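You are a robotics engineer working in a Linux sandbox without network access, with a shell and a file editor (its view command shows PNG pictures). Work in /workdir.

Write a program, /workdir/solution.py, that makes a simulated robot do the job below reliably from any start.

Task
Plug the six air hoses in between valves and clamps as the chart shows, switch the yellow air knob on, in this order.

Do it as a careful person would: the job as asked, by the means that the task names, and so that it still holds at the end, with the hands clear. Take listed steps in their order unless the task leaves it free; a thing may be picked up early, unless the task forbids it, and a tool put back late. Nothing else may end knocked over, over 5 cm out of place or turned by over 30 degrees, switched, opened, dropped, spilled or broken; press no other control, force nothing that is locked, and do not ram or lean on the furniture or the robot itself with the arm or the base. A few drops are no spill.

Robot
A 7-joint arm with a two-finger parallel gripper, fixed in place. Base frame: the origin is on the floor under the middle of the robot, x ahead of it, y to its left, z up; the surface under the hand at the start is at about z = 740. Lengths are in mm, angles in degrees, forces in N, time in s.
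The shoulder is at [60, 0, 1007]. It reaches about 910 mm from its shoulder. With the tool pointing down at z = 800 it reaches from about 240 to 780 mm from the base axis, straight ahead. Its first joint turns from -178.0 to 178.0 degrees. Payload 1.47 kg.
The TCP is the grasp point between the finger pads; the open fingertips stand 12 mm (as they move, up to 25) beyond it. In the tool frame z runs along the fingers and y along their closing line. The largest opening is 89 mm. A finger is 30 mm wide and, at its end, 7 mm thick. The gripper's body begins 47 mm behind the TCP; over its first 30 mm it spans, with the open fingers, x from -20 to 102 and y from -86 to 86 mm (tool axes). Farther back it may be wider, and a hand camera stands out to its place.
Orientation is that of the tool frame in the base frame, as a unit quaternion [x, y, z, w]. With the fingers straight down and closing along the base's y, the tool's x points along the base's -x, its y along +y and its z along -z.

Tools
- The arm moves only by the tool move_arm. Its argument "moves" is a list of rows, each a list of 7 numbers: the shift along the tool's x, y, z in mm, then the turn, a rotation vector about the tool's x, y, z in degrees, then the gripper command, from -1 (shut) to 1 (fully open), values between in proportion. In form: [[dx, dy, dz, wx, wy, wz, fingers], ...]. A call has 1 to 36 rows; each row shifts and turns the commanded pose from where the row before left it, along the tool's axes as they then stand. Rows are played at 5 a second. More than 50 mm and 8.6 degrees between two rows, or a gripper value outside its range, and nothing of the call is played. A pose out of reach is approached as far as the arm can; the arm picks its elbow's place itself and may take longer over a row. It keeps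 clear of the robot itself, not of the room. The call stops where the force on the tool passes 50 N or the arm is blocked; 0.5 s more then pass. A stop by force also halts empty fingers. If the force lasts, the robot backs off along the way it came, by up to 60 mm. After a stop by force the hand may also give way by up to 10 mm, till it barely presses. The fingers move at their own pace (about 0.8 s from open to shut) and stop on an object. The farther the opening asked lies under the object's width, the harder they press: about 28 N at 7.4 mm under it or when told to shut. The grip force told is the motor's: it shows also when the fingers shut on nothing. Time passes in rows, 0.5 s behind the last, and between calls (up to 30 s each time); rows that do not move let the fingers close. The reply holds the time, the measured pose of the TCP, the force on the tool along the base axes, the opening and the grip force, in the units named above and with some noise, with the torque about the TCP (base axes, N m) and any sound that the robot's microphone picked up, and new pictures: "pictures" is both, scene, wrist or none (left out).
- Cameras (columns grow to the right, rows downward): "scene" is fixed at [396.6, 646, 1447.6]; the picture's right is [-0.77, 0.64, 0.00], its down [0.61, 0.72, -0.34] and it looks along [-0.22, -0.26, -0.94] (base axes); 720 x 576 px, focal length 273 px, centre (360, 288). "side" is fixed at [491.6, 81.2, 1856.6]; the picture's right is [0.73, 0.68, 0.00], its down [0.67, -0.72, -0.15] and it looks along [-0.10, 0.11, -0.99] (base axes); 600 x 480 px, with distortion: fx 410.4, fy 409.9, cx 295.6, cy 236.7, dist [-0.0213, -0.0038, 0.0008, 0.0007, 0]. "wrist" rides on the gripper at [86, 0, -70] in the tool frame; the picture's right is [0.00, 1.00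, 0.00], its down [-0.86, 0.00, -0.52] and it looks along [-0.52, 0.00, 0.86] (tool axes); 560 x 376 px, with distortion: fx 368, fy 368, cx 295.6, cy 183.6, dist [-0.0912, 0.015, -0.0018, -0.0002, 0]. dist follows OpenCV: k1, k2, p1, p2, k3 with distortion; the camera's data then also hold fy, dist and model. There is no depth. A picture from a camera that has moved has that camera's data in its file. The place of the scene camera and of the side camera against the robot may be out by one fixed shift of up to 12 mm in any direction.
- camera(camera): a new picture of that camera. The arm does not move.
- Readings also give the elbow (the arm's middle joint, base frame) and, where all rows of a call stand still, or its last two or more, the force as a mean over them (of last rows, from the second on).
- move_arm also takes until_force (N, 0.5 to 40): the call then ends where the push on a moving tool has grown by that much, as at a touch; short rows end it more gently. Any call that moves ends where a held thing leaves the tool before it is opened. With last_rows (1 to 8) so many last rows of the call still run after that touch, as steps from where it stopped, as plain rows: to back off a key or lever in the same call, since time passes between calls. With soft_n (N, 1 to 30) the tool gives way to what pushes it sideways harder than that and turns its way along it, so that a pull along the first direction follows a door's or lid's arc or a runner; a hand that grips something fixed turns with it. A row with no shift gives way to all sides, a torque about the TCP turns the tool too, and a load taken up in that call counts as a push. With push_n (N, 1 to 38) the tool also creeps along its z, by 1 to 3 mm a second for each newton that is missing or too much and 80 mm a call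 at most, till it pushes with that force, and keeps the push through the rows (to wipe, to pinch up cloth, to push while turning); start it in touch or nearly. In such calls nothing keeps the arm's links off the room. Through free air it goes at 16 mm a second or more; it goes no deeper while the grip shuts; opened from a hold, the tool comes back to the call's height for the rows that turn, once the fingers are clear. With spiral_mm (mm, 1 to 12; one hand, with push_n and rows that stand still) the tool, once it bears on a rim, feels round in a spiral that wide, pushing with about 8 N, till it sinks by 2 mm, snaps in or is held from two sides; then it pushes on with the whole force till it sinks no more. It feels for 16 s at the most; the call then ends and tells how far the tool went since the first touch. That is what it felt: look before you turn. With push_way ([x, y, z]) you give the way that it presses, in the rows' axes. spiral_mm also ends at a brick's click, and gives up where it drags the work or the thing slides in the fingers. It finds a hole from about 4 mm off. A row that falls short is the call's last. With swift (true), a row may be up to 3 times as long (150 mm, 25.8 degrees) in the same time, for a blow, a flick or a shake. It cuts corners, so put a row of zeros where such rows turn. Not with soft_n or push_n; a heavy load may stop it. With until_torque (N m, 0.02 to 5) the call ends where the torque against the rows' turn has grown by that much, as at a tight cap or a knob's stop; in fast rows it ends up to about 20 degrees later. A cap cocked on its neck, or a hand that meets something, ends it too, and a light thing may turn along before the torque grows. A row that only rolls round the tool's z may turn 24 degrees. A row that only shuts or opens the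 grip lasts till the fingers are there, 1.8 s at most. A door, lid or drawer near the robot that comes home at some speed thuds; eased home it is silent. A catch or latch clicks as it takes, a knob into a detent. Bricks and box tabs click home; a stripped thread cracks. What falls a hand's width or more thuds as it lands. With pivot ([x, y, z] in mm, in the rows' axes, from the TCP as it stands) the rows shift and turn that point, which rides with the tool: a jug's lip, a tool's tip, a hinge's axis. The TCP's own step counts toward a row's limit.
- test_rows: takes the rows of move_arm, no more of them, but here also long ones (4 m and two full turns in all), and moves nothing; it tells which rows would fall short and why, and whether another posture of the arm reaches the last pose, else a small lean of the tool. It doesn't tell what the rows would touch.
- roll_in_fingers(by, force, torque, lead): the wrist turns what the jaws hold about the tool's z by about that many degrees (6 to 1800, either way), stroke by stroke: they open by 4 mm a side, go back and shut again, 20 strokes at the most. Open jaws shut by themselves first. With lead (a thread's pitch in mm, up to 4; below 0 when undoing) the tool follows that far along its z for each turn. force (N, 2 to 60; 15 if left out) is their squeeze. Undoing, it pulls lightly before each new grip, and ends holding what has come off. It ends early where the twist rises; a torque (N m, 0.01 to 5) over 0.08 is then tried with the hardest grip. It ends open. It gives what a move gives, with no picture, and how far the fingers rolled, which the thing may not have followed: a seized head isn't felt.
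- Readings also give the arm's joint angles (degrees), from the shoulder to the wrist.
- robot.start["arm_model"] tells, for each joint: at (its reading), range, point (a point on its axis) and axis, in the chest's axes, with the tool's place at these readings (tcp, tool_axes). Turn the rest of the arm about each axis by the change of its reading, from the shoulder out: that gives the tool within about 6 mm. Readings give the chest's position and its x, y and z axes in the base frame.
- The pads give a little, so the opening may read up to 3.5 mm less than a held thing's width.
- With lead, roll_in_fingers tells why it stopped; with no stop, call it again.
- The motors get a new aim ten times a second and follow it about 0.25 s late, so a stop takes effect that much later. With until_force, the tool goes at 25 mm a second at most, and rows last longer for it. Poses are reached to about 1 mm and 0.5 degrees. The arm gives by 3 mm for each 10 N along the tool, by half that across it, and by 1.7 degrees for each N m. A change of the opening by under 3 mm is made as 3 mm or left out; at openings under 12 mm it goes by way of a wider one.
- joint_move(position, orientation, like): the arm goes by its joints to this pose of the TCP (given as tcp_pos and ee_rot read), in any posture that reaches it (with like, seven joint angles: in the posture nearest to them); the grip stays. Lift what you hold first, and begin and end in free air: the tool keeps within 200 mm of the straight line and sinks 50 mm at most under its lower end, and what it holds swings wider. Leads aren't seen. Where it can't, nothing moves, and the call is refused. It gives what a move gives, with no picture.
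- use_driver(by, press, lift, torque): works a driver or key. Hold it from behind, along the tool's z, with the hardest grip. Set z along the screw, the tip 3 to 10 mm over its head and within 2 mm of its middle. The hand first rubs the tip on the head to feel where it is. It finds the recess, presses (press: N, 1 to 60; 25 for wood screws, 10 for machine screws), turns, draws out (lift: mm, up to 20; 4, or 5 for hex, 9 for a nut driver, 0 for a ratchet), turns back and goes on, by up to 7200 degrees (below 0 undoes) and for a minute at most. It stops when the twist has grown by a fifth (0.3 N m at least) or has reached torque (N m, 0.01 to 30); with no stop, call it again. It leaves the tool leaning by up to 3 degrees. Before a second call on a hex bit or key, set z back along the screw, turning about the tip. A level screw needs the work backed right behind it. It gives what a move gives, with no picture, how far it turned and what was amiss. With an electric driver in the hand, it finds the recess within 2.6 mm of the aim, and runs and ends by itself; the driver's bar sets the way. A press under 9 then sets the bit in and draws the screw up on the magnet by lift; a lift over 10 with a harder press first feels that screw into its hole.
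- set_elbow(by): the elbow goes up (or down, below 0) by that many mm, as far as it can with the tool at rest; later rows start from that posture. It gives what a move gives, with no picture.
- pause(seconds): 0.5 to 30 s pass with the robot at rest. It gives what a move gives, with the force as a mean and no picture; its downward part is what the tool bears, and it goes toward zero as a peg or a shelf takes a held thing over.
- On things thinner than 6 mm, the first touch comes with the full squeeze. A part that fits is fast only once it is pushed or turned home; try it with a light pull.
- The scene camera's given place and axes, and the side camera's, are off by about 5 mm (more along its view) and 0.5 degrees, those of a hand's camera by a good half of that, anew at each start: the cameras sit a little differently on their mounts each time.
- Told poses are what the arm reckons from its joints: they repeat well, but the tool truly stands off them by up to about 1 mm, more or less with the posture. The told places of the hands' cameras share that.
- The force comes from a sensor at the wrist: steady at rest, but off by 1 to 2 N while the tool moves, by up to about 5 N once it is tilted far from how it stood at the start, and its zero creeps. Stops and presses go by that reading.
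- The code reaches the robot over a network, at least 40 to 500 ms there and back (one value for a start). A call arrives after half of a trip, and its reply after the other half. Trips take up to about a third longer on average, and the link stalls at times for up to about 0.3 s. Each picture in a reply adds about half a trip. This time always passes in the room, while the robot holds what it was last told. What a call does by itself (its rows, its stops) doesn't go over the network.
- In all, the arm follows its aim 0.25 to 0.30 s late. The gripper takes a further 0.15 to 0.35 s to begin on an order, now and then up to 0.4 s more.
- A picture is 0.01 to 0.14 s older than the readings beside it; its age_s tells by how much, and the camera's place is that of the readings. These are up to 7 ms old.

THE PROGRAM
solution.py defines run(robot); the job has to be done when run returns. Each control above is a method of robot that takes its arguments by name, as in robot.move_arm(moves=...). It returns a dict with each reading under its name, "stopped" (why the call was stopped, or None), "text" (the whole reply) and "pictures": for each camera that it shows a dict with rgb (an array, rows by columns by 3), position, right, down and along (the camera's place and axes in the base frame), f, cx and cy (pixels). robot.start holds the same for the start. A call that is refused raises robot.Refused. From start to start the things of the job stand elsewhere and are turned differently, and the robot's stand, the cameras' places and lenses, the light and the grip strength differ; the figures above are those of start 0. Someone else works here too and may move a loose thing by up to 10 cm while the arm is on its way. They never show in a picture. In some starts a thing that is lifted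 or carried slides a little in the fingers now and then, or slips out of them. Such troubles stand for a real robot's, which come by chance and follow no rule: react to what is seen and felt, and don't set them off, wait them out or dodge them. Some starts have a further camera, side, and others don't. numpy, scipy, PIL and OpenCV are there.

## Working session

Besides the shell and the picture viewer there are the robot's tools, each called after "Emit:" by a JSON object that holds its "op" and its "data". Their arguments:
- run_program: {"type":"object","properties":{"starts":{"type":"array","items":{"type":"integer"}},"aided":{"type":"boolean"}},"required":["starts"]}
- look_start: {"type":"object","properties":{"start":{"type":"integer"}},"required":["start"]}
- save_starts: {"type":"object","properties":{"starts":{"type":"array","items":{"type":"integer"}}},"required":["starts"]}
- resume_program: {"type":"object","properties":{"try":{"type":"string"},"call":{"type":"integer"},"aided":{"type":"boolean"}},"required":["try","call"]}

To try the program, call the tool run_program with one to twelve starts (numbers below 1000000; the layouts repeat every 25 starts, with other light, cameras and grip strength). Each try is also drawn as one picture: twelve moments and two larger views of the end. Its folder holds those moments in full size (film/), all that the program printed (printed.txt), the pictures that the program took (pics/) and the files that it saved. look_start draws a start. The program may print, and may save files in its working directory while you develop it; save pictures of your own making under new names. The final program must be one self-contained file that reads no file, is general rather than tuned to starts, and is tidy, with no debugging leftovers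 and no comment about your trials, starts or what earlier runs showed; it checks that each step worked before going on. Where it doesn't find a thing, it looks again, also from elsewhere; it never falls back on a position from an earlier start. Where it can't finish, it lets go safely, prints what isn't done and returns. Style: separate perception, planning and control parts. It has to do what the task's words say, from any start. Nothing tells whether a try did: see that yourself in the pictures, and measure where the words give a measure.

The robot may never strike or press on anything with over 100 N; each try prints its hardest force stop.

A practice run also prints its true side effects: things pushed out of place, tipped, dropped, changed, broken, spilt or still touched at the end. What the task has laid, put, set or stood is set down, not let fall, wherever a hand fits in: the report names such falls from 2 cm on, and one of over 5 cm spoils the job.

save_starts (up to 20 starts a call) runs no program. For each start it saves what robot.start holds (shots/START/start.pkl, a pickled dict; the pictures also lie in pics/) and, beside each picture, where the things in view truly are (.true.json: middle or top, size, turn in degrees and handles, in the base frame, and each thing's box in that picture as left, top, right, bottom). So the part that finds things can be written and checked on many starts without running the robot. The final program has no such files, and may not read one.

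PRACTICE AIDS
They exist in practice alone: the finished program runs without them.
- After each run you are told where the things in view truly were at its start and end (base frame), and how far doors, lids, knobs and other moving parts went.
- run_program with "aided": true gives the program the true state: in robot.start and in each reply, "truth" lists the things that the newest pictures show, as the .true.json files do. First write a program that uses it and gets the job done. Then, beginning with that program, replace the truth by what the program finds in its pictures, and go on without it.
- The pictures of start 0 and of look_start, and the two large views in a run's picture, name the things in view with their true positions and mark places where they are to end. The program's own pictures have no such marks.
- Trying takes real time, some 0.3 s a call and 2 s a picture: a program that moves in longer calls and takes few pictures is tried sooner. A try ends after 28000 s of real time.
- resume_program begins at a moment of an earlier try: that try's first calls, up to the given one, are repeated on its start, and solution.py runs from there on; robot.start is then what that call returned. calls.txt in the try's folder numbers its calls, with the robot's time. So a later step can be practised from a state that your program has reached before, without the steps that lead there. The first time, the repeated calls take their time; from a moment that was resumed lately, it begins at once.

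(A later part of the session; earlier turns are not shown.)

```bash
cd /workdir; ls; ls src dev; wc -l src/*.py; cat src/a_geometry.py src/b_views.py
```

```text
__pycache__
dev
pics
runs
shots
solution.py
src
start0
tmp
dev:
base.py
boxes.py
calib.py
coarse.pkl
coarse.py
ctx.py
e1.py
e2.py
e3.py
e4.py
ed.py
ex.py
fake.py
feas.py
grid.py
grip.py
kin.py
kinl.py
lib.py
logs.py
m.py
mk.sh
mont.py
mont2.py
off0.pkl
p1.py
p2.py
p3.py
prof.py
rect.py
resume.py
show.py
stats.py
survey.py
t1.py
t10.py
t11.py
t12.py
t13.py
t14.py
t15.py
t16.py
t17.py
t18.py
t19.py
t2.py
t20.py
t21.py
t3.py
t4.py
t5.py
t6.py
t7.py
t8.py
t9.py
tap.py
tri.py
x1.py
x2.py
x3.py
x4.py
x5.py
x6.py
x7.py
x8.py
x9.py

src:
a_geometry.py
b_views.py
c_things.py
d_postures.py
e_plans.py
f_control.py
g_job.py
   290 src/a_geometry.py
   193 src/b_views.py
   364 src/c_things.py
   299 src/d_postures.py
   461 src/e_plans.py
   231 src/f_control.py
   432 src/g_job.py
  2270 total
"""Plug six air hoses in between valves and clamps as the chart shows, then turn the air on.

Lengths are in mm, angles in degrees, forces in N. The file has five parts: the known shapes of
robot and panel, perception, planning, control, and the job itself.
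"""
import itertools
from collections import Counter
from dataclasses import dataclass
from functools import cached_property, lru_cache

import cv2
import numpy as np
from scipy.optimize import least_squares
from scipy.sparse.csgraph import dijkstra
from scipy.spatial.transform import Rotation

# =================================================================================================
# Shapes and kinematics
# =================================================================================================

UP = np.array([0.0, 0.0, 1.0])
BENCH_Z = 740.0

# The panel's frame: u runs from the valves to the clamps, v to the left, z is the base frame's.
VALVES = {"1": 48.0, "2": 0.0, "3": -48.0}
CLAMPS = {"A": 112.0, "B": 0.0, "C": -112.0}
PORTS = {(name, colour): np.array([u, v, 791.3])
         for name, v in VALVES.items() for colour, u in (("red", -70.0), ("blue", -32.0))}
PORTS.update({(name, colour): np.array([u, v, 790.0])
              for name, v in CLAMPS.items() for colour, u in (("red", 103.0), ("blue", 33.0))})
KNOB = np.array([-62.0, -130.0, 806.0])
KNOB_WIDTH = 12.0

# Solid parts as (u from, u to, v from, v to, z from, z to).
KNOB_HANDLE = (-82, -42, -150, -110, 770, 807)
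PANEL_PARTS = [(-118, 172, -170, 170, 700, 750), (-90, -12, -76, 76, 700, 764),
               (-86, -38, -154, -106, 700, 777), (-68, -56, -106, -76, 700, 768),
               (-70, 260, -188, -170, 700, 751)]
for _v in VALVES.values():
    PANEL_PARTS += [(-89, -13, _v - 20, _v + 20, 700, 791), (-113, -89, _v - 12, _v + 12, 700, 783)]
for _v in CLAMPS.values():
    PANEL_PARTS += [(18, 118, _v - 18, _v + 18, 700, 790), (118, 140, _v - 6, _v + 6, 700, 777),
                    (136, 153, _v - 7, _v + 7, 700, 819), (136, 178, _v - 7, _v + 7, 804, 819)]
CLAMP_ROW = (18, 153, -130, 130, 700, 790)
PLATE_MIDDLE = (-114, 168, -166, 166, 749, 750)
BENCH_FRONT = -212.0
CHART_FOOT = 185.0

# Parts of the panel that share a colour with the plugs.
PAINTED = {colour: [(u - 15, u + 15, v - 15, v + 15, z - 1, z + 1)
                    for (_, tint), (u, v, z) in PORTS.items() if tint == colour]
           for colour in ("red", "blue")}
PAINTED["red"] += [(132, 182, v - 11, v + 11, 762, 823) for v in CLAMPS.values()]
PAINTED["brass"] = [(-90, -34, -158, -102, 748, 810), (-71, -53, -106, -74, 752, 772)]

# A plug from hose to tip: (station from, station to, radius, whether it is brass).
PLUG_PARTS = [(-40.0, -23.0, 3.0, False), (-23.0, -18.5, 5.3, False), (-18.5, 1.0, 7.0, False),
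              (1.0, 9.0, 7.5, True), (9.0, 21.0, 3.3, True), (21.0, 23.0, 2.2, True)]
PLUG_TIP = 23.0
PLUG_WIDTH = 14.4
SEATED_HEIGHT = 8.0
LYING_Z = BENCH_Z + 8.0
HOSE_RADIUS = 3.0
HOSE_LENGTH = 378.0
# How far a resting hose turns in each of 30 steps from a plug to the top of its bend.
HOSE_BENDS = np.interp(np.arange(30), [12, 19, 23, 29], [0.0, 1.2, 11.0, 11.5])

FULL_GAP = 88.7
LENS_PLACE = np.array([86.0, 0.0, -70.0])
LENS_AXES = np.array([[0.0, 1.0, 0.0], [-0.856, 0.0, -0.517], [-0.517, 0.0, 0.856]])

SHOULDER = np.array([60.0, 0.0, 1007.0])
MAST = np.array([-99.0, 174.0])
LINK_TWIST = np.radians([0, -90, 90, 90, 90, 90, -90])
LINK_A = np.array([0, 0, 0, 52.5, 77.5, 0, 76.0])
LINK_D = np.array([0, 0, 293.0, 0, 342.5, 0, 247.0])
JOINT_SIGN = np.array([1, 1, 1, -1, 1, 1, 1])
JOINT_ZERO = np.array([0, 0, 0, 180, 0, 0, 0])
JOINT_RANGE = np.array([[-175.0, 175], [-116, 118], [-175, 175], [-3, 181], [-175, 175],
                        [-95, 178], [-175, 175]])


def unit(v):
    v = np.asarray(v, float)
    return v / (np.linalg.norm(v, axis=-1, keepdims=True) + 1e-12)


def distance(a, b):
    return np.linalg.norm(np.asarray(a) - b, axis=-1)


def segment_points(a, b, count):
    shares = np.linspace(0, 1, count)[:, None]
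    return a[..., None, :] + shares * (b - a)[..., None, :]


def heading(angle):
    return np.array([np.cos(np.radians(angle)), np.sin(np.radians(angle)), 0.0])


def bearing(v):
    return np.degrees(np.arctan2(v[..., 1], v[..., 0]))


def wrapped(angle):
    return (angle + 180.0) % 360.0 - 180.0


def angle_between(a, b):
    return np.degrees(np.arccos(np.clip(np.sum(unit(a) * unit(b), axis=-1), -1, 1)))


def turn(axis, angle):
    return Rotation.from_rotvec(unit(axis) * np.radians(angle)).as_matrix()


def across(axis, upward=UP):
    """Two unit vectors square to an axis and to each other, the first also square to upward."""
    first = unit(np.cross(axis, upward if abs(axis @ upward) < 0.99 else np.roll(upward, 1)))
    return first, np.cross(axis, first)


@dataclass
class Pose:
    """A place and the axes (columns) of the tool or of the panel, in the base frame."""
    p: np.ndarray
    R: np.ndarray

    def shifted(self, by):
        return Pose(self.p + by, self.R)

    def raised(self, by):
        return self.shifted(by * UP)

    def turned(self, R, about):
        return Pose(about + R @ (self.p - about), R @ self.R)

    def to_world(self, points):
        return np.asarray(points) @ self.R.T + self.p

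    def to_local(self, points):
        return (np.asarray(points) - self.p) @ self.R

    def turn_to(self, other):
        return Rotation.from_matrix(other.R @ self.R.T).as_rotvec(degrees=True)

    def towards(self, other, share):
        part = Rotation.from_rotvec(share * self.turn_to(other), degrees=True).as_matrix()
        return Pose(self.p + share * (other.p - self.p), part @ self.R)


@dataclass(eq=False)
class Plug:
    """A plug's middle and its axis, which points to the tip."""
    centre: np.ndarray
    axis: np.ndarray

    def at(self, station):
        return self.centre + np.multiply.outer(station, self.axis)

    def to_world(self, pose):
        return Plug(pose.to_world(self.centre), pose.R @ self.axis)

    def to_local(self, pose):
        return Plug(pose.to_local(self.centre), self.axis @ pose.R)


def fingertip_z(gap):
    return -30.0 + np.sqrt(55.0 ** 2 - (gap / 2 - 8.85) ** 2)


def finger_boxes(gap):
    """Pad and shank of both fingers as (x from, x to, y from, y to, z from, z to), tool frame."""
    y, z = gap / 2, fingertip_z(gap)
    one = [(-15, 15, y, y + 7, z - 19, z), (-15, 15, y, y + 13, z - 42, z - 19)]
    return one + [(a, b, -d, -c, e, f) for a, b, c, d, e, f in one]


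def body_boxes(gap):
    """Knuckles, housing, the block on its back, the camera and its strut, tool frame."""
    y, z = gap / 2, fingertip_z(gap)
    return [(-15, 15, y, y + 28, -62, z - 42), (-15, 15, -y - 28, -y, -62, z - 42),
            (-12, 12, -y - 46, y + 46, -90, -45), (-24, 24, -48, 48, -85, -47),
            (-37, 37, -50, 50, -185, -85), (-59, -30, -22, 22, -127, -85),
            (74, 107, -21, 21, -100, -64), (35, 80, -7, 7, -130, -90)]


def box_distance(points, boxes):
    """Signed distance of each point to the nearest box."""
    boxes = np.asarray(boxes, float)
    best = np.full(points.shape[:-1], np.inf)
    for low, high in zip(boxes[:, 0::2], boxes[:, 1::2]):
        d = np.maximum(low - points, points - high)
        outside = np.sqrt(np.sum(np.maximum(d, 0) ** 2, axis=-1))
        best = np.minimum(best, outside + np.minimum(d.max(axis=-1), 0))
    return best


def box_range(frame, boxes, eye, rays):
    """How far each ray goes from the eye till it meets one of a frame's boxes."""
    boxes, ways = np.asarray(boxes, float), (rays @ frame.R)[:, None] + 1e-9
    low, high = ((boxes[:, k::2] - frame.to_local(eye)) / ways for k in (0, 1))
    enter, leave = np.minimum(low, high).max(axis=-1), np.maximum(low, high).min(axis=-1)
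    return np.where((enter < leave) & (leave > 0), enter, np.inf).min(axis=-1)


def box_points(boxes, spacing):
    """A lattice of points on the faces of boxes."""
    points = []
    for box in boxes:
        ticks = [np.linspace(a, b, int(np.ceil((b - a) / spacing)) + 1)
                 for a, b in zip(box[0::2], box[1::2])]
        lattice = np.stack(np.meshgrid(*ticks), axis=-1).reshape(-1, 3)
        points.append(lattice[box_distance(lattice, [box]) > -1e-6])
    return np.vstack(points)


def link_turn(joint, angle):
    c, s, one = np.cos(angle), np.sin(angle), np.ones_like(angle)
    ct, st = np.cos(LINK_TWIST[joint]), np.sin(LINK_TWIST[joint])
    rows = [c, -s, 0 * one, s * ct, c * ct, -st * one, s * st, c * st, ct * one]
    return np.stack(rows, axis=-1).reshape(np.shape(angle) + (3, 3))


def link_frames(q):
    """Origins and axes of the seven links for joint angles q; the last link is the tool."""
    q = np.radians(np.asarray(q, float) * JOINT_SIGN + JOINT_ZERO)
    p, R = SHOULDER, np.broadcast_to(np.eye(3), q.shape[:-1] + (3, 3))
    origins, axes = [], []
    for joint in range(7):
        p = p + R[..., 0] * LINK_A[joint]
        R = R @ link_turn(joint, q[..., joint])
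        p = p + R[..., 2] * LINK_D[joint]
        origins.append(p)
        axes.append(R)
    return np.stack(origins, axis=-2), np.stack(axes, axis=-3)


def joint_margin(q):
    return np.minimum(q - JOINT_RANGE[:, 0], JOINT_RANGE[:, 1] - q).min(axis=-1)


def inverse_kinematics(pose):
    """Joint angles that reach a pose, for a sweep of the last joint."""
    q7 = np.radians(np.arange(-170.0, 171.0, 2.5))
    R6 = pose.R @ np.swapaxes(link_turn(6, q7), -1, -2)
    wrist = pose.p - pose.R[:, 2] * LINK_D[6] - R6[..., 0] * LINK_A[6]
    shoulder = np.einsum("nji,nj->ni", R6, SHOULDER - wrist)
    upper, fore = np.hypot(LINK_A[3], LINK_D[2]), np.hypot(LINK_A[4], LINK_D[4])
    with np.errstate(invalid="ignore", divide="ignore"):
        bend = np.arccos((upper ** 2 + fore ** 2 - np.sum(shoulder ** 2, 1)) / (2 * upper * fore))
        q4 = bend - np.arctan2(LINK_A[3], LINK_D[2]) - np.arctan2(LINK_A[4], LINK_D[4])
        radial = -LINK_A[3] * np.cos(q4) - LINK_D[2] * np.sin(q4) - LINK_A[4]
        axial = -LINK_A[3] * np.sin(q4) + LINK_D[2] * np.cos(q4) - LINK_D[4]
        roll = np.arcsin(shoulder[:, 2] / radial)
    found = []
    for q5 in (roll, np.pi - roll):
        q6 = np.arctan2(axial, radial * np.cos(q5)) - np.arctan2(shoulder[:, 1], shoulder[:, 0])
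        R3 = R6 @ np.swapaxes(link_turn(3, q4) @ link_turn(4, q5) @ link_turn(5, q6), -1, -2)
        for side in (1, -1):
            q1 = np.arctan2(side * R3[:, 1, 2], side * R3[:, 0, 2])
            q2 = side * np.arccos(np.clip(R3[:, 2, 2], -1, 1))
            q3 = np.arctan2(side * R3[:, 2, 1], -side * R3[:, 2, 0])
            found.append(np.column_stack([q1, q2, q3, q4, q5, q6, q7]))
    q = np.degrees(np.vstack(found))
    q = wrapped((q[np.isfinite(q).all(axis=1)] - JOINT_ZERO) * JOINT_SIGN)
    return q[joint_margin(q) > 5]


def track(q, poses):
    """Follow poses from each of the postures q with the least joint motion.

    Returns the joint angles (pose, posture, joint) and which postures never fell short.
    """
    q, trail = np.array(q, float), []
    kept = np.ones(len(q), bool)
    for pose in poses:
        for _ in range(3):
            origins, axes = link_frames(q)
            miss = Rotation.from_matrix(pose.R @ np.swapaxes(axes[:, 6], 1, 2)).as_rotvec()
            error = np.hstack([pose.p - origins[:, 6], 200 * miss])
            spin = axes[..., 2] * JOINT_SIGN[:, None]
            jacobian = np.concatenate([np.cross(spin, origins[:, 6:] - origins), 200 * spin], 2)
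            normal = np.swapaxes(jacobian, 1, 2) @ jacobian + 25 * np.eye(6)
            q = q + np.degrees(jacobian @ np.linalg.solve(normal, error[..., None]))[..., 0]
        kept &= (np.linalg.norm(error, axis=1) < 2) & (joint_margin(q) > 5)
        trail.append(q)
    return np.array(trail), kept



# =================================================================================================
# Perception
# =================================================================================================


def ramp(values, low, high):
    return np.clip((values - low) / (high - low), 0, 1)


class View:
    """A picture, its camera, and the hand that may hide part of it."""

    def __init__(self, picture, hand=None, gap=FULL_GAP):
        self.rgb = np.asarray(picture["rgb"], np.float32)
        self.size = np.array(self.rgb.shape[1::-1])
        self.focal = np.array([picture["f"], picture.get("fy", picture["f"])], float)
        self.centre = np.array([picture["cx"], picture["cy"]], float)
        self.distortion = np.array(picture.get("dist", np.zeros(5)), float)
        axes = np.column_stack([picture["right"], picture["down"], picture["along"]])
        self.told = Pose(np.array(picture["position"], float),
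                         Rotation.from_matrix(axes).as_matrix())
        self.hand, self.gap = hand, gap
        self.correct(np.zeros(6), np.ones(3))

    def mounted(self, mount):
        twist = Rotation.from_rotvec(mount[3:], degrees=True).as_matrix()
        return Pose(self.told.to_world(mount[:3]), self.told.R @ twist)

    def correct(self, mount, white, panel=None):
        """Allow for how the camera sits on its mount and for its colour cast.

        Brass has to be told from the bench's wood; before the panel a duller shade will do.
        """
        self.eye = self.mounted(mount)
        r, g, b = np.moveaxis(np.log(self.rgb / white.astype(np.float32) + 8), -1, 0)
        duller = np.float32(0.3) * (self.outline(panel, [PLATE_MIDDLE]) if panel else 0)
        self.maps = {"red": ramp(r - np.maximum(g, b), 0.55, 0.95),
                     "blue": ramp(b - r, 0.2, 0.6) * ramp(b - g, 0.05, 0.25),
                     "brass": ramp(g - b + duller, 0.62, 0.95) * ramp(r - g, 0.7, 0.5)}

    def project(self, points, eye=None):
        local = (eye or self.eye).to_local(points)
        depth = np.maximum(local[..., 2], 1e-3)
        x, y = np.clip(local[..., 0] / depth, -2, 2), np.clip(local[..., 1] / depth, -2, 2)
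        k1, k2, p1, p2, k3 = self.distortion
        r2 = x * x + y * y
        radial = 1 + r2 * (k1 + r2 * (k2 + r2 * k3))
        bent = [x * radial + 2 * p1 * x * y + p2 * (r2 + 2 * x * x),
                y * radial + 2 * p2 * x * y + p1 * (r2 + 2 * y * y)]
        pixels = np.stack(bent, axis=-1) * self.focal + self.centre
        return np.where((r2 < 4)[..., None], pixels, -1e3)

    def rays(self, pixels):
        matrix = np.eye(3)
        matrix[[0, 1], [0, 1]], matrix[:2, 2] = self.focal, self.centre
        flat = cv2.undistortPoints(np.reshape(pixels, (-1, 1, 2)).astype(float), matrix,
                                   self.distortion)[:, 0]
        return unit(np.column_stack([flat, np.ones(len(flat))]) @ self.eye.R.T)

    def sample(self, image, points):
        """What an image holds where these points show, and zero outside it."""
        pixels = self.project(points).astype(np.float32).reshape(-1, 2)
        padded = np.pad(pixels, ((0, -len(pixels) % 1024 + 1024), (0, 0))).reshape(-1, 1024, 2)
        values = cv2.remap(image, padded, None, cv2.INTER_LINEAR)
        shape = image.shape[2:]
        return values.reshape((-1,) + shape)[:len(pixels)].reshape(np.shape(points)[:-1] + shape)

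    def outline(self, frame, boxes):
        """The mask of the pixels that boxes cover."""
        mask = np.zeros(self.rgb.shape[:2], np.uint8)
        for box in boxes:
            pixels = self.project(frame.to_world(box_points([box], 12)))
            pixels = pixels[pixels[:, 0] > -1e3]
            if len(pixels) > 2:
                cv2.fillConvexPoly(mask, cv2.convexHull(np.round(pixels).astype(np.int32)), 1)
        return mask

    @cached_property
    def unhidden(self):
        """One where the fingers hide nothing."""
        if self.hand is None:
            return np.ones(self.rgb.shape[:2], np.float32)
        boxes = finger_boxes(self.gap) + body_boxes(self.gap)[:2]
        return 1 - cv2.dilate(self.outline(self.hand, boxes), np.ones((7, 7))).astype(np.float32)


def level_grid(frame, us, vs, z):
    u, v = np.meshgrid(us, vs)
    return frame.to_world(np.stack([u, v, np.full_like(u, z)], axis=-1))


def panel_frame(x, y, z, yaw):
    return Pose(np.array([x, y, z], float), turn(UP, yaw))


def guess_panel(view):
    """Where the pattern of port rings and knob fits a picture best: (score, panel frame)."""
    cell, rim = 4.0, 45
    xs, ys = np.arange(-100, 1100, cell), np.arange(-900, 900, cell)
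    grid = level_grid(panel_frame(0, 0, 0, 0), xs, ys, 791.0)
    spots = {}
    for colour, image in view.maps.items():
        flat = view.sample(image, grid)
        spot = cv2.GaussianBlur(flat, (0, 0), 2.0) - cv2.GaussianBlur(flat, (0, 0), 7.0)
        spots[colour] = np.tanh(spot / 0.25)
    marks = [(colour, place) for (_, colour), place in PORTS.items()] + 3 * [("brass", KNOB)]
    best = (-np.inf, None)
    for yaw in np.arange(-180, 180, 3.0):
        score = 0
        for colour, place in marks:
            dx, dy = np.round(turn(UP, yaw) @ place / cell)[:2].astype(int)
            score = score + spots[colour][rim + dy:dy - rim, rim + dx:dx - rim]
        row, column = np.unravel_index(score.argmax(), score.shape)
        if score[row, column] > best[0]:
            best = (score[row, column], panel_frame(xs[column + rim], ys[row + rim], 0, yaw))
    return best


def find_ring(view, place, colour, reach=10.0):
    """The pixel at the middle of the port ring that is expected near a place, or None."""
    cell, half = 0.5, 32
    ticks = np.arange(-half - reach / cell, half + reach / cell + 1) * cell
    patch = view.sample(view.rgb, level_grid(Pose(place, np.eye(3)), ticks, ticks, 0.0))
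    tint = (patch[..., 0] - patch[..., 2]) * (1 if colour == "red" else -1)
    radius = np.hypot(*np.mgrid[-half:half + 1, -half:half + 1]) * cell
    ring = cv2.GaussianBlur(((radius > 6.2) & (radius < 12.4)).astype(np.float32), (0, 0), 1.2)
    match = cv2.matchTemplate(tint, ring, cv2.TM_CCOEFF_NORMED)
    peak = np.array(np.unravel_index(match.argmax(), match.shape))
    if match.max() < 0.88 or peak.min() < 1 or peak.max() > len(match) - 2:
        return None
    row, column = peak
    lines = np.array([match[row, column - 1:column + 2], match[row - 1:row + 2, column]])
    fraction = 0.5 * (lines[:, 0] - lines[:, 2]) / (lines @ [1, -2, 1])
    return view.project(place + np.append((peak[::-1] + fraction) * cell - reach, 0))


def find_rings(view, panel):
    """Pairs of a port's place in the panel and its pixel."""
    found = [(place, find_ring(view, panel.to_world(place), colour))
             for (_, colour), place in PORTS.items()]
    return [(place, pixel) for place, pixel in found if pixel is not None]


def fit_panel(views, panel):
    """The panel's frame and the wrist camera's error on its mount, from the port rings."""
    sightings = [(view, *map(np.array, zip(*rings)))
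                 for view in views if (rings := find_rings(view, panel))]

    def misfit(x):
        frame = panel_frame(*x[:4])
        misses = [(view.project(frame.to_world(places), view.mounted(x[4:])) - pixels).ravel()
                  for view, places, pixels in sightings]
        return np.concatenate(misses + [x[2:3] / 2, x[4:7] / 5, x[7:] / 0.5])

    first = np.r_[panel.p, bearing(panel.R[:, 0]), np.zeros(6)]
    x = least_squares(misfit, first, loss="soft_l1").x
    return panel_frame(*x[:4]), x[4:]


def plate_white(view, panel):
    """The camera's colour cast, from the grey plate."""
    plate = level_grid(panel, np.arange(20.0, 150, 5), np.r_[-70.0:-40:5, 45.0:75:5], 750.0)
    seen = view.sample(view.rgb, plate)[view.sample(view.unhidden, plate) > 0.9]
    white = np.median(seen, axis=0) if len(seen) else np.ones(3)
    return white / white.mean()


def read_chart(view, panel):
    """Which clamp each valve feeds, by the chart's straight blue lines; None if it is unclear."""
    v, z = np.meshgrid(np.arange(420.0, -260, -1), np.arange(740.0, 1040))
    face = panel.to_world(np.stack([215 + 0.36 * (z - BENCH_Z), v, z], axis=-1))
    blue, red = (view.sample(view.maps[colour], face) for colour in ("blue", "red"))
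    disc = cv2.getStructuringElement(cv2.MORPH_ELLIPSE, (9, 9))
    blobs = cv2.morphologyEx((blue > 0.4).astype(np.uint8), cv2.MORPH_OPEN, disc)
    _, _, stats, dots = cv2.connectedComponentsWithStats(blobs)
    paper = cv2.blur(view.sample(view.rgb, face).min(axis=-1), (45, 45))
    bright = paper[dots[1:, 1].astype(int), dots[1:, 0].astype(int)] > 0.45 * paper.max()
    dots = dots[1:][bright & (stats[1:, 4] > 80) & (stats[1:, 4] < 450)]
    if len(dots) != 6:
        return None
    dots = dots[np.argsort(dots[:, 1])]
    valves, clamps = (row[np.argsort(row[:, 0])] for row in (dots[:3], dots[3:]))
    tint = view.sample(np.log(view.rgb[..., 2] + 8) - np.log(view.rgb[..., 0] + 8), face)
    thin = cv2.morphologyEx(tint, cv2.MORPH_TOPHAT, disc)
    ink = cv2.dilate(np.maximum.reduce([ramp(thin, 0.1, 0.3), blue, 0.6 * red]), np.ones((3, 3)))
    lines = np.round(segment_points(valves[:, None], clamps[None], 60)).astype(int)
    drawn = ink[lines[..., 1], lines[..., 0]].mean(axis=-1)
    order = max(itertools.permutations(range(3)), key=lambda o: drawn[range(3), o].sum())
    if drawn[range(3), order].min() < 0.8:
        return None
    return {valve: list(CLAMPS)[k] for valve, k in zip(VALVES, order)}
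```

```bash
cd /workdir; cat src/c_things.py
```

```text
# Marks by which a plug is known: (station, offset across, what shows there, weight).
PLUG_MARKS = ([(5, side, "brass", 1.0) for side in (-4.5, 0, 4.5)]
              + [(13, 0, "brass", 1.5), (19, 0, "brass", 1.0), (-9, 0, "brass", -2.0),
                 (29, 0, "brass", -1.0), (17, -8, "brass", -1.0), (17, 8, "brass", -1.0)]
              + [(s, side, "hose", 0.7) for s in (-4, -10, -16) for side in (-4.5, 0, 4.5)]
              + [(-27, 0, "hose", 0.7), (-36, 0, "hose", 0.7), (6, 0, "hose", -1.0),
                 (-32, -8, "hose", -0.5), (-32, 8, "hose", -0.5)])


def plug_likeness(view, colour, centres, axes):
    """How much the picture looks like a plug at each of these centres and axes, up to 1."""
    sideways = unit(np.cross(axes, centres - view.eye.p))
    nearer = np.cross(axes, sideways)
    score = 0
    for station, offset, what, weight in PLUG_MARKS:
        radius = sum(part[2] for part in PLUG_PARTS if part[0] <= station < part[1])
        bulge = np.sqrt(max(radius ** 2 - offset ** 2, 0))
        marks = centres + station * axes + offset * sideways + bulge * nearer
        score = score + weight * view.sample(view.maps[colour if what == "hose" else what], marks)
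    return score / sum(max(mark[3], 0) for mark in PLUG_MARKS)


def plug_image(eye, rays, plug, softness):
    """The shares of brass and of hose colour that a plug gives along rays from the eye."""
    lean = rays @ plug.axis
    slant = np.sqrt(np.maximum(1 - lean ** 2, 1e-4))
    towards = plug.centre - eye
    miss = np.abs(np.cross(rays, plug.axis) @ towards) / slant
    station = (lean * (rays @ towards) - towards @ plug.axis) / slant ** 2
    brass, hose = np.zeros(len(rays)), np.zeros(len(rays))
    for first, last, radius, is_brass in PLUG_PARTS[::-1 if lean.mean() > 0 else 1]:
        bulge = np.sqrt(np.maximum(radius ** 2 - miss ** 2, 0)) * np.abs(lean)
        beyond = (np.abs(station - (first + last) / 2) - (last - first) / 2) * slant - bulge
        cover = ramp(np.maximum(miss - radius, beyond), softness, -softness)
        hidden = cover * (ramp(miss, radius + softness, radius - softness) > 0)
        brass = np.maximum(brass, cover) if is_brass else brass * (1 - hidden)
        hose = hose * (1 - hidden) if is_brass else np.maximum(hose, cover)
    return brass, hose


def plug_patch(view, colour, plug, panel):
    """Rays round a plug in a picture, what they show, and whether that says anything of it."""
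    ends = view.project(plug.at(np.array([-30.0, 22.0])))
    scale = view.focal[0] / distance(plug.centre, view.eye.p)
    mask = np.zeros(view.rgb.shape[:2], np.uint8)
    cv2.line(mask, *map(tuple, np.round(ends).astype(int).tolist()), 1, max(int(24 * scale), 3))
    rows, columns = np.nonzero(mask * view.unhidden)
    stride = max(int(scale / 1.2), 1)
    picked = (rows % stride == 0) & (columns % stride == 0)
    rows, columns = rows[picked], columns[picked]
    if len(rows) < 20:
        return None
    rays = view.rays(np.column_stack([columns, rows]))
    reach = distance(plug.centre, view.eye.p)
    free = box_range(panel, PANEL_PARTS, view.eye.p, rays) > reach - 8
    return rays, [(view.maps[what][rows, columns],
                   free & ~np.isfinite(box_range(panel, PAINTED[what], view.eye.p, rays)))
                  for what in ("brass", colour)], max(1.2 / scale, 0.8)


def fit_plug(views, colour, plug, panel, firmness=(0.02, 0.02, 0.02, 0.01, 0.01), frame=np.eye(3)):
    """Refine a plug by its outline in pictures; returns it and how well it fits, up to 1.

    The plug is held to its first place along the frame's axes, and to its first axis sideways and
    upwards, with the given firmness.
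    """
    swing = np.array(across(plug.axis, frame[:, 2]))

    def moved(x):
        return Plug(plug.centre + frame @ x[:3], unit(plug.axis + np.radians(x[3:]) @ swing))

    def pairs(x, blur):
        return [(shown[usable], seen[usable]) for view, (rays, layers, softness) in patches
                for shown, (seen, usable) in zip(
                    plug_image(view.eye.p, rays, moved(x), softness * blur), layers)]

    def misfit(x, blur):
        return np.concatenate([shown - seen for shown, seen in pairs(x, blur)] + [x * firmness])

    x = np.zeros(5)
    for blur in (2.5, 1.0):
        patches = [(view, patch) for view in views
                   if (patch := plug_patch(view, colour, moved(x), panel))]
        if not patches:
            return plug, 0.0
        x = least_squares(misfit, x, args=(blur,), diff_step=None, x_scale=1.0, max_nfev=12,
                          ftol=1e-4).x
    shown, seen = (np.concatenate(side) for side in zip(*pairs(x, 1.0)))
    return moved(x), float(np.minimum(shown, seen).sum() / (shown.sum() + 20))


def pinched(plug):
    """A plug in the tool's frame, once the pads have centred it."""
    return Plug(plug.centre * [1, 0, 1], unit(plug.axis * [1, 0, 1]))


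def fit_held_plug(view, colour, grip, panel):
    """How a plug lies in the fingers, and how well that fits the picture."""
    sight = unit(grip.centre - LENS_PLACE)
    frame = view.hand.R @ np.column_stack([sight, np.cross([0, 1, 0], sight), [0, 1, 0]])
    plug, fit = fit_plug([view], colour, grip.to_world(view.hand), panel, (2, 0.05, 2, 1, 2), frame)
    return plug.to_local(view.hand), fit


def distinct(centres, axes, scores, least, most):
    """The best of many guesses at plugs, none of which overlaps a better one."""
    stations, found = np.linspace(-14, 14, 8), []
    spines = centres[:, None] + stations[:, None] * axes[:, None]
    left = np.nonzero(scores > least)[0]
    while len(left) and len(found) < most:
        best = left[scores[left].argmax()]
        found.append(Plug(centres[best], axes[best]))
        left = left[distance(spines[left, :, None], spines[best]).min(axis=(1, 2)) > 7]
    return found


def bright_pixels(image, stride):
    rows, columns = np.nonzero(image[::stride, ::stride] > 0.6)
    return np.column_stack([columns, rows]) * stride


def guess_lying_plugs(view, colour, panel):
    """Centres, axes and likeness of plugs that may lie where a picture shows brass."""
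    pixels = bright_pixels(view.maps["brass"], max(int(500 / (view.eye.p[2] - BENCH_Z)), 1))
    rays = view.rays(pixels) if len(pixels) else np.empty((0, 3))
    collars = view.eye.p + rays * ((panel.p[2] + LYING_Z - view.eye.p[2]) / rays[:, 2:])
    local = panel.to_local(collars)
    collars = collars[(rays[:, 2] < 0) & (local[:, 0] > BENCH_FRONT - 20)
                      & (box_distance(local, PAINTED["brass"]) > 15)][:3000]
    ways = np.array([heading(angle) for angle in range(0, 360, 5)])
    axes = np.tile(ways, (len(collars), 1))
    centres = np.repeat(collars, len(ways), axis=0) - 5 * axes
    return centres, axes, plug_likeness(view, colour, centres, axes)


def find_lying_plugs(views, colour, panel):
    """The plugs of a colour that lie on the bench."""
    guesses = zip(*(guess_lying_plugs(view, colour, panel) for view in views))
    return distinct(*map(np.concatenate, guesses), 0.6, 8)


def common_places(views, images, panel, zone):
    """Places in a zone that are bright in the images of two views."""
    heights = panel.p[2] + np.arange(LYING_Z - 2, 1000, 2.0)
    places = [np.empty((0, 3))]
    for (view, image), (other, its_image) in itertools.combinations(zip(views, images), 2):
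        pixels = bright_pixels(image, 2)
        if len(pixels):
            rays = view.rays(pixels[::len(pixels) // 2000 + 1])[:, None]
            points = view.eye.p + rays * (heights[:, None] - view.eye.p[2]) / rays[..., 2:]
            places.append(points[other.sample(cv2.dilate(its_image, None), points) > 0.5])
    places = np.unique(np.round(np.vstack(places) / 3), axis=0) * 3
    local = panel.to_local(places)
    places = places[(box_distance(local, PANEL_PARTS) > 2) & (box_distance(local, [zone]) < 0)]
    return places[::len(places) // 800 + 1]


def plug_hints(views, colour, panel, seated, zone):
    """Places where a loose plug may have its collar or its thick sleeve, and that part's station."""
    rims = [(u - 6, u + 6, v - 6, v + 6, z, z + 7) for u, v, z in (PORTS[port] for port in seated)]
    brass = [view.maps["brass"] * (view.outline(panel, PAINTED["brass"] + rims) == 0)
             for view in views]
    disc = cv2.getStructuringElement(cv2.MORPH_ELLIPSE, (9, 9))
    thick = [cv2.erode(view.maps[colour], disc) for view in views]
    collars, sleeves = (common_places(views, images, panel, zone) for images in (brass, thick))
    return np.vstack([collars, sleeves]), np.repeat([6.0, -9.0], [len(collars), len(sleeves)])


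def find_loose_plugs(views, colour, panel, seated, zone, on_bench=True):
    """The plugs of a colour in a zone but in no port, from pictures from different sides.

    Those that lie flat on the bench may be left out. Returns (sureness, plug), the surest first.
    """
    homes = np.reshape([PORTS[port] + SEATED_HEIGHT * UP for port in seated], (-1, 3))

    def possible(centres, axes):
        middles, ends = panel.to_local(centres), panel.to_local(centres + 12 * axes)
        return ((distance(middles[..., None, :], homes).min(axis=-1, initial=99) > 14)
                & (box_distance(ends, PANEL_PARTS) > -5) & (ends[..., 2] > BENCH_Z)
                & (on_bench | (middles[..., 2] > LYING_Z + 9) | (axes[..., 2] < -0.4)))

    def likeness(centres, axes):
        each = [plug_likeness(view, colour, centres, axes) for view in views]
        return np.sort(each, axis=0)[-2:].mean(axis=0)

    places, stations = plug_hints(views, colour, panel, seated, zone)
    ways = np.array([np.sin(tilt) * heading(angle) - np.cos(tilt) * UP
                     for tilt in np.radians(np.arange(0.1, 140, 10))
                     for angle in np.arange(0, 360, 10 / np.sin(tilt))])
    axes = np.tile(ways, (len(places), 1))
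    centres = (places[:, None] - stations[:, None, None] * ways).reshape(-1, 3)
    for station in (-30, -15):
        kept = sum(view.sample(view.maps[colour], centres + station * axes) > 0.5 for view in views) > 1
        centres, axes = centres[kept], axes[kept]
    kept = possible(centres, axes)
    centres, axes, found = centres[kept], axes[kept], []
    for guess in distinct(centres, axes, likeness(centres, axes), 0.55, 7):
        plug, fit = fit_plug(views, colour, guess, panel)
        sureness = (fit + likeness(plug.centre, plug.axis)) / 2
        if (min(fit, sureness) > 0.6 and possible(plug.centre, plug.axis)
                and all(distance(plug.centre, other.centre) > 8 for _, other in found)):
            found.append((sureness, plug))
    return sorted(found, key=lambda pair: -pair[0])


def shows_no_plug(view, plug):
    """Whether a picture shows that a plug which should be here is not."""
    spine = plug.at(np.linspace(-30, -12, 10))
    coloured = cv2.dilate(np.maximum(view.maps["red"], view.maps["blue"]), None)
    return view.sample(view.unhidden, spine).min() > 0.9 and view.sample(coloured, spine).mean() < 0.4


def knob_angle(view, panel):
    """Where the knob's mark points in the panel's frame (0 is off, 90 on); None if it is hidden."""
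    angles = np.arange(-180, 180, 2)
    marks = np.array([[KNOB + radius * heading(angle) + offset * heading(angle + 90)
                       for radius in range(7, 17) for offset in (-3.6, 0, 3.6)]
                      for angle in angles])
    shine = np.log(view.sample(view.rgb, panel.to_world(marks))[..., 0] + 8)
    left, middle, right = np.median(shine.reshape(len(angles), -1, 3), axis=1).T
    contrast = cv2.blur(np.minimum(left, right) - middle, (1, 3))[:, 0]
    return float(angles[contrast.argmax()]) if contrast.max() > 0.1 else None


@dataclass
class Hose:
    """A hose: its plugs, its middle line from the first on, and where others cross it.

    Its side is 1 where the other leg belongs on the left, looking along the first plug; else -1.
    Where its own legs cross, hooked tells how clearly the first lies under the other (or over it,
    below 0).
    """
    plugs: tuple
    line: np.ndarray
    side: int
    crossed: list = ()
    hooked: float = 0.0

    def reversed(self):
        return Hose(self.plugs[::-1], self.line[::-1], -self.side,
                    [(len(self.line) - 1 - place, above) for place, above in self.crossed],
                    -self.hooked)

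    @property
    def untwisted(self):
        """Whether it lies as an open U, so that it is known how it will hang."""
        half = len(self.line) // 2
        return (len(self.plugs) == 2
                and distance(self.line[:half - 6, None], self.line[half + 6:]).min() > 18)


def bend_side(line):
    return -1 if wrapped(np.diff(bearing(np.diff(line, axis=0)))).sum() > 0 else 1


def hose_ridges(view, colour):
    """An image that is brightest along the middle of hoses, and middling behind the fingers."""
    shine = view.rgb[..., 0 if colour == "red" else 2]
    solid = view.maps[colour] > 0.9
    level = np.percentile(shine[solid], 70) if solid.any() else 255.0
    ridges = cv2.GaussianBlur(view.maps[colour] * np.minimum(shine / level, 1), (0, 0), 1.0)
    return np.where(view.unhidden > 0, ridges, 0.45).astype(np.float32)


def trace_leg(ridges, plug, height, sense):
    """Likely courses of a hose from a plug to the top of its bend: (scores, lines, bearings)."""
    step = HOSE_LENGTH / 2 / len(HOSE_BENDS)
    lines = np.append(plug.at(-PLUG_TIP)[:2], height)[None, None]
    bearings, scores = np.array([bearing(-plug.axis)]), np.zeros(1)
    choices = np.array([-20, -12, -7, -3.5, -1.5, 0, 1.5, 3.5, 7, 12, 20])
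    for k, usual in enumerate(sense * HOSE_BENDS):
        parent = np.repeat(np.arange(len(lines)), len(choices))
        extra = np.tile(choices, len(lines))
        onward = bearings[parent] + usual + extra
        way = np.column_stack([np.cos(np.radians(onward)), np.sin(np.radians(onward)), 0 * extra])
        place = lines[parent, -1] + step * way
        total = (scores[parent] + ridges(place) + ridges(place - step / 2 * way)
                 - (0.015 if k > 1 else 0.002) * np.abs(extra) * np.minimum(np.abs(extra), 10))
        order = np.argsort(-total)[:1500]
        cells = np.round(place[order, :2] / 1.5) @ [1e6, 1e3] + np.round(onward[order] / 4)
        best = order[np.sort(np.unique(cells, return_index=True)[1])[:250]]
        lines = np.concatenate([lines[parent[best]], place[best, None]], axis=1)
        bearings, scores = onward[best], total[best]
    return scores, lines, bearings


def join_legs(leg, other):
    """The best whole line from two sets of legs that bend towards each other, and its score."""
    (worth, lines, ways), (other_worth, other_lines, other_ways) = leg, other
    apart = distance(lines[:, None, -1], other_lines[:, -1])
    kink = np.abs(wrapped(ways[:, None] - other_ways + 180))
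    total = (worth[:, None] + other_worth - 0.6 * np.maximum(apart - 5, 0)
             - 0.1 * np.maximum(kink - 15, 0))
    a, b = np.unravel_index(total.argmax(), total.shape)
    top = (lines[a, -1] + other_lines[b, -1]) / 2
    return total[a, b], np.vstack([lines[a, :-1], top, other_lines[b, -2::-1]])


def trace_hoses(views, colour, plugs, panel):
    """Pair plugs by following their hoses to where they meet."""
    images, height = [hose_ridges(view, colour) for view in views], panel.p[2] + BENCH_Z + 4

    def ridges(points):
        return np.max([view.sample(image, points) for view, image in zip(views, images)], axis=0)

    legs = [{sense: trace_leg(ridges, plug, height, sense) for sense in (1, -1)} for plug in plugs]
    joined = {(i, j): max((join_legs(legs[i][sense], legs[j][-sense]) for sense in (1, -1)),
                          key=lambda join: join[0])
              for i, j in itertools.combinations(range(len(plugs)), 2)}
    sets = [pairs for count in range(4) for pairs in itertools.combinations(joined, count)
            if len(set(sum(pairs, ()))) == 2 * count]
    best = max(sets, key=lambda pairs: sum(joined[pair][0] - 55 for pair in pairs))
    return [Hose((plugs[i], plugs[j]), joined[i, j][1], bend_side(joined[i, j][1]))
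            for i, j in best]


def crossings(line, other):
    """Where two lines cross, as fractional places in each."""
    a, b = line[:-1, None, :2], other[None, :-1, :2]
    da, db = np.diff(line, axis=0)[:, None, :2], np.diff(other, axis=0)[None, :, :2]

    def cross(first, second):
        return first[..., 0] * second[..., 1] - first[..., 1] * second[..., 0]

    s, t = cross(b - a, db) / (cross(da, db) + 1e-9), cross(b - a, da) / (cross(da, db) + 1e-9)
    return [(i + s[i, j], j + t[i, j])
            for i, j in zip(*np.nonzero((s >= 0) & (s < 1) & (t >= 0) & (t < 1)))]


def along_line(line, places):
    return np.stack([np.interp(places, np.arange(len(line)), part) for part in line.T], axis=-1)


def shading_break(view, colour, line, place):
    """How sharply the shading changes along a hose near a place; the upper hose's does not."""
    points = along_line(line, place + np.linspace(-2.2, 2.2, 41)) + 3 * UP
    sideways = np.cross(unit(np.gradient(points, axis=0)), UP)
    band = points[:, None] + sideways[:, None] * np.linspace(-1.5, 1.5, 5)[:, None]
    shine = np.log(view.sample(view.rgb, band)[..., 0 if colour == "red" else 2] + 5)
    return float(np.abs(shine[4:] - shine[:-4]).mean())


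def overlaps(views, colour, line, other):
    """Where another line crosses one: (place, how clearly this one is on top, or below 0 under)."""
    found = []
    for place, its in crossings(line, other):
        around = along_line(line, place + np.arange(-2, 3))
        view = max(views, key=lambda view: view.sample(view.unhidden, around).sum())
        found.append((place, np.log(shading_break(view, colour, other, its)
                                    / shading_break(view, colour, line, place))))
    return found


def find_hoses(views, colour, panel):
    """The hoses of a colour on the bench, and all plugs seen there."""
    plugs = find_lying_plugs(views, colour, panel)
    hoses = trace_hoses(views, colour, plugs, panel)
    for hose in hoses:
        hose.crossed = [crossing for other in hoses if other is not hose
                        for crossing in overlaps(views, colour, hose.line, other.line)]
        legs = np.array_split(hose.line, 2)
        hose.hooked = -sum(above for _, above in overlaps(views, colour, *legs))
    return hoses, plugs
```

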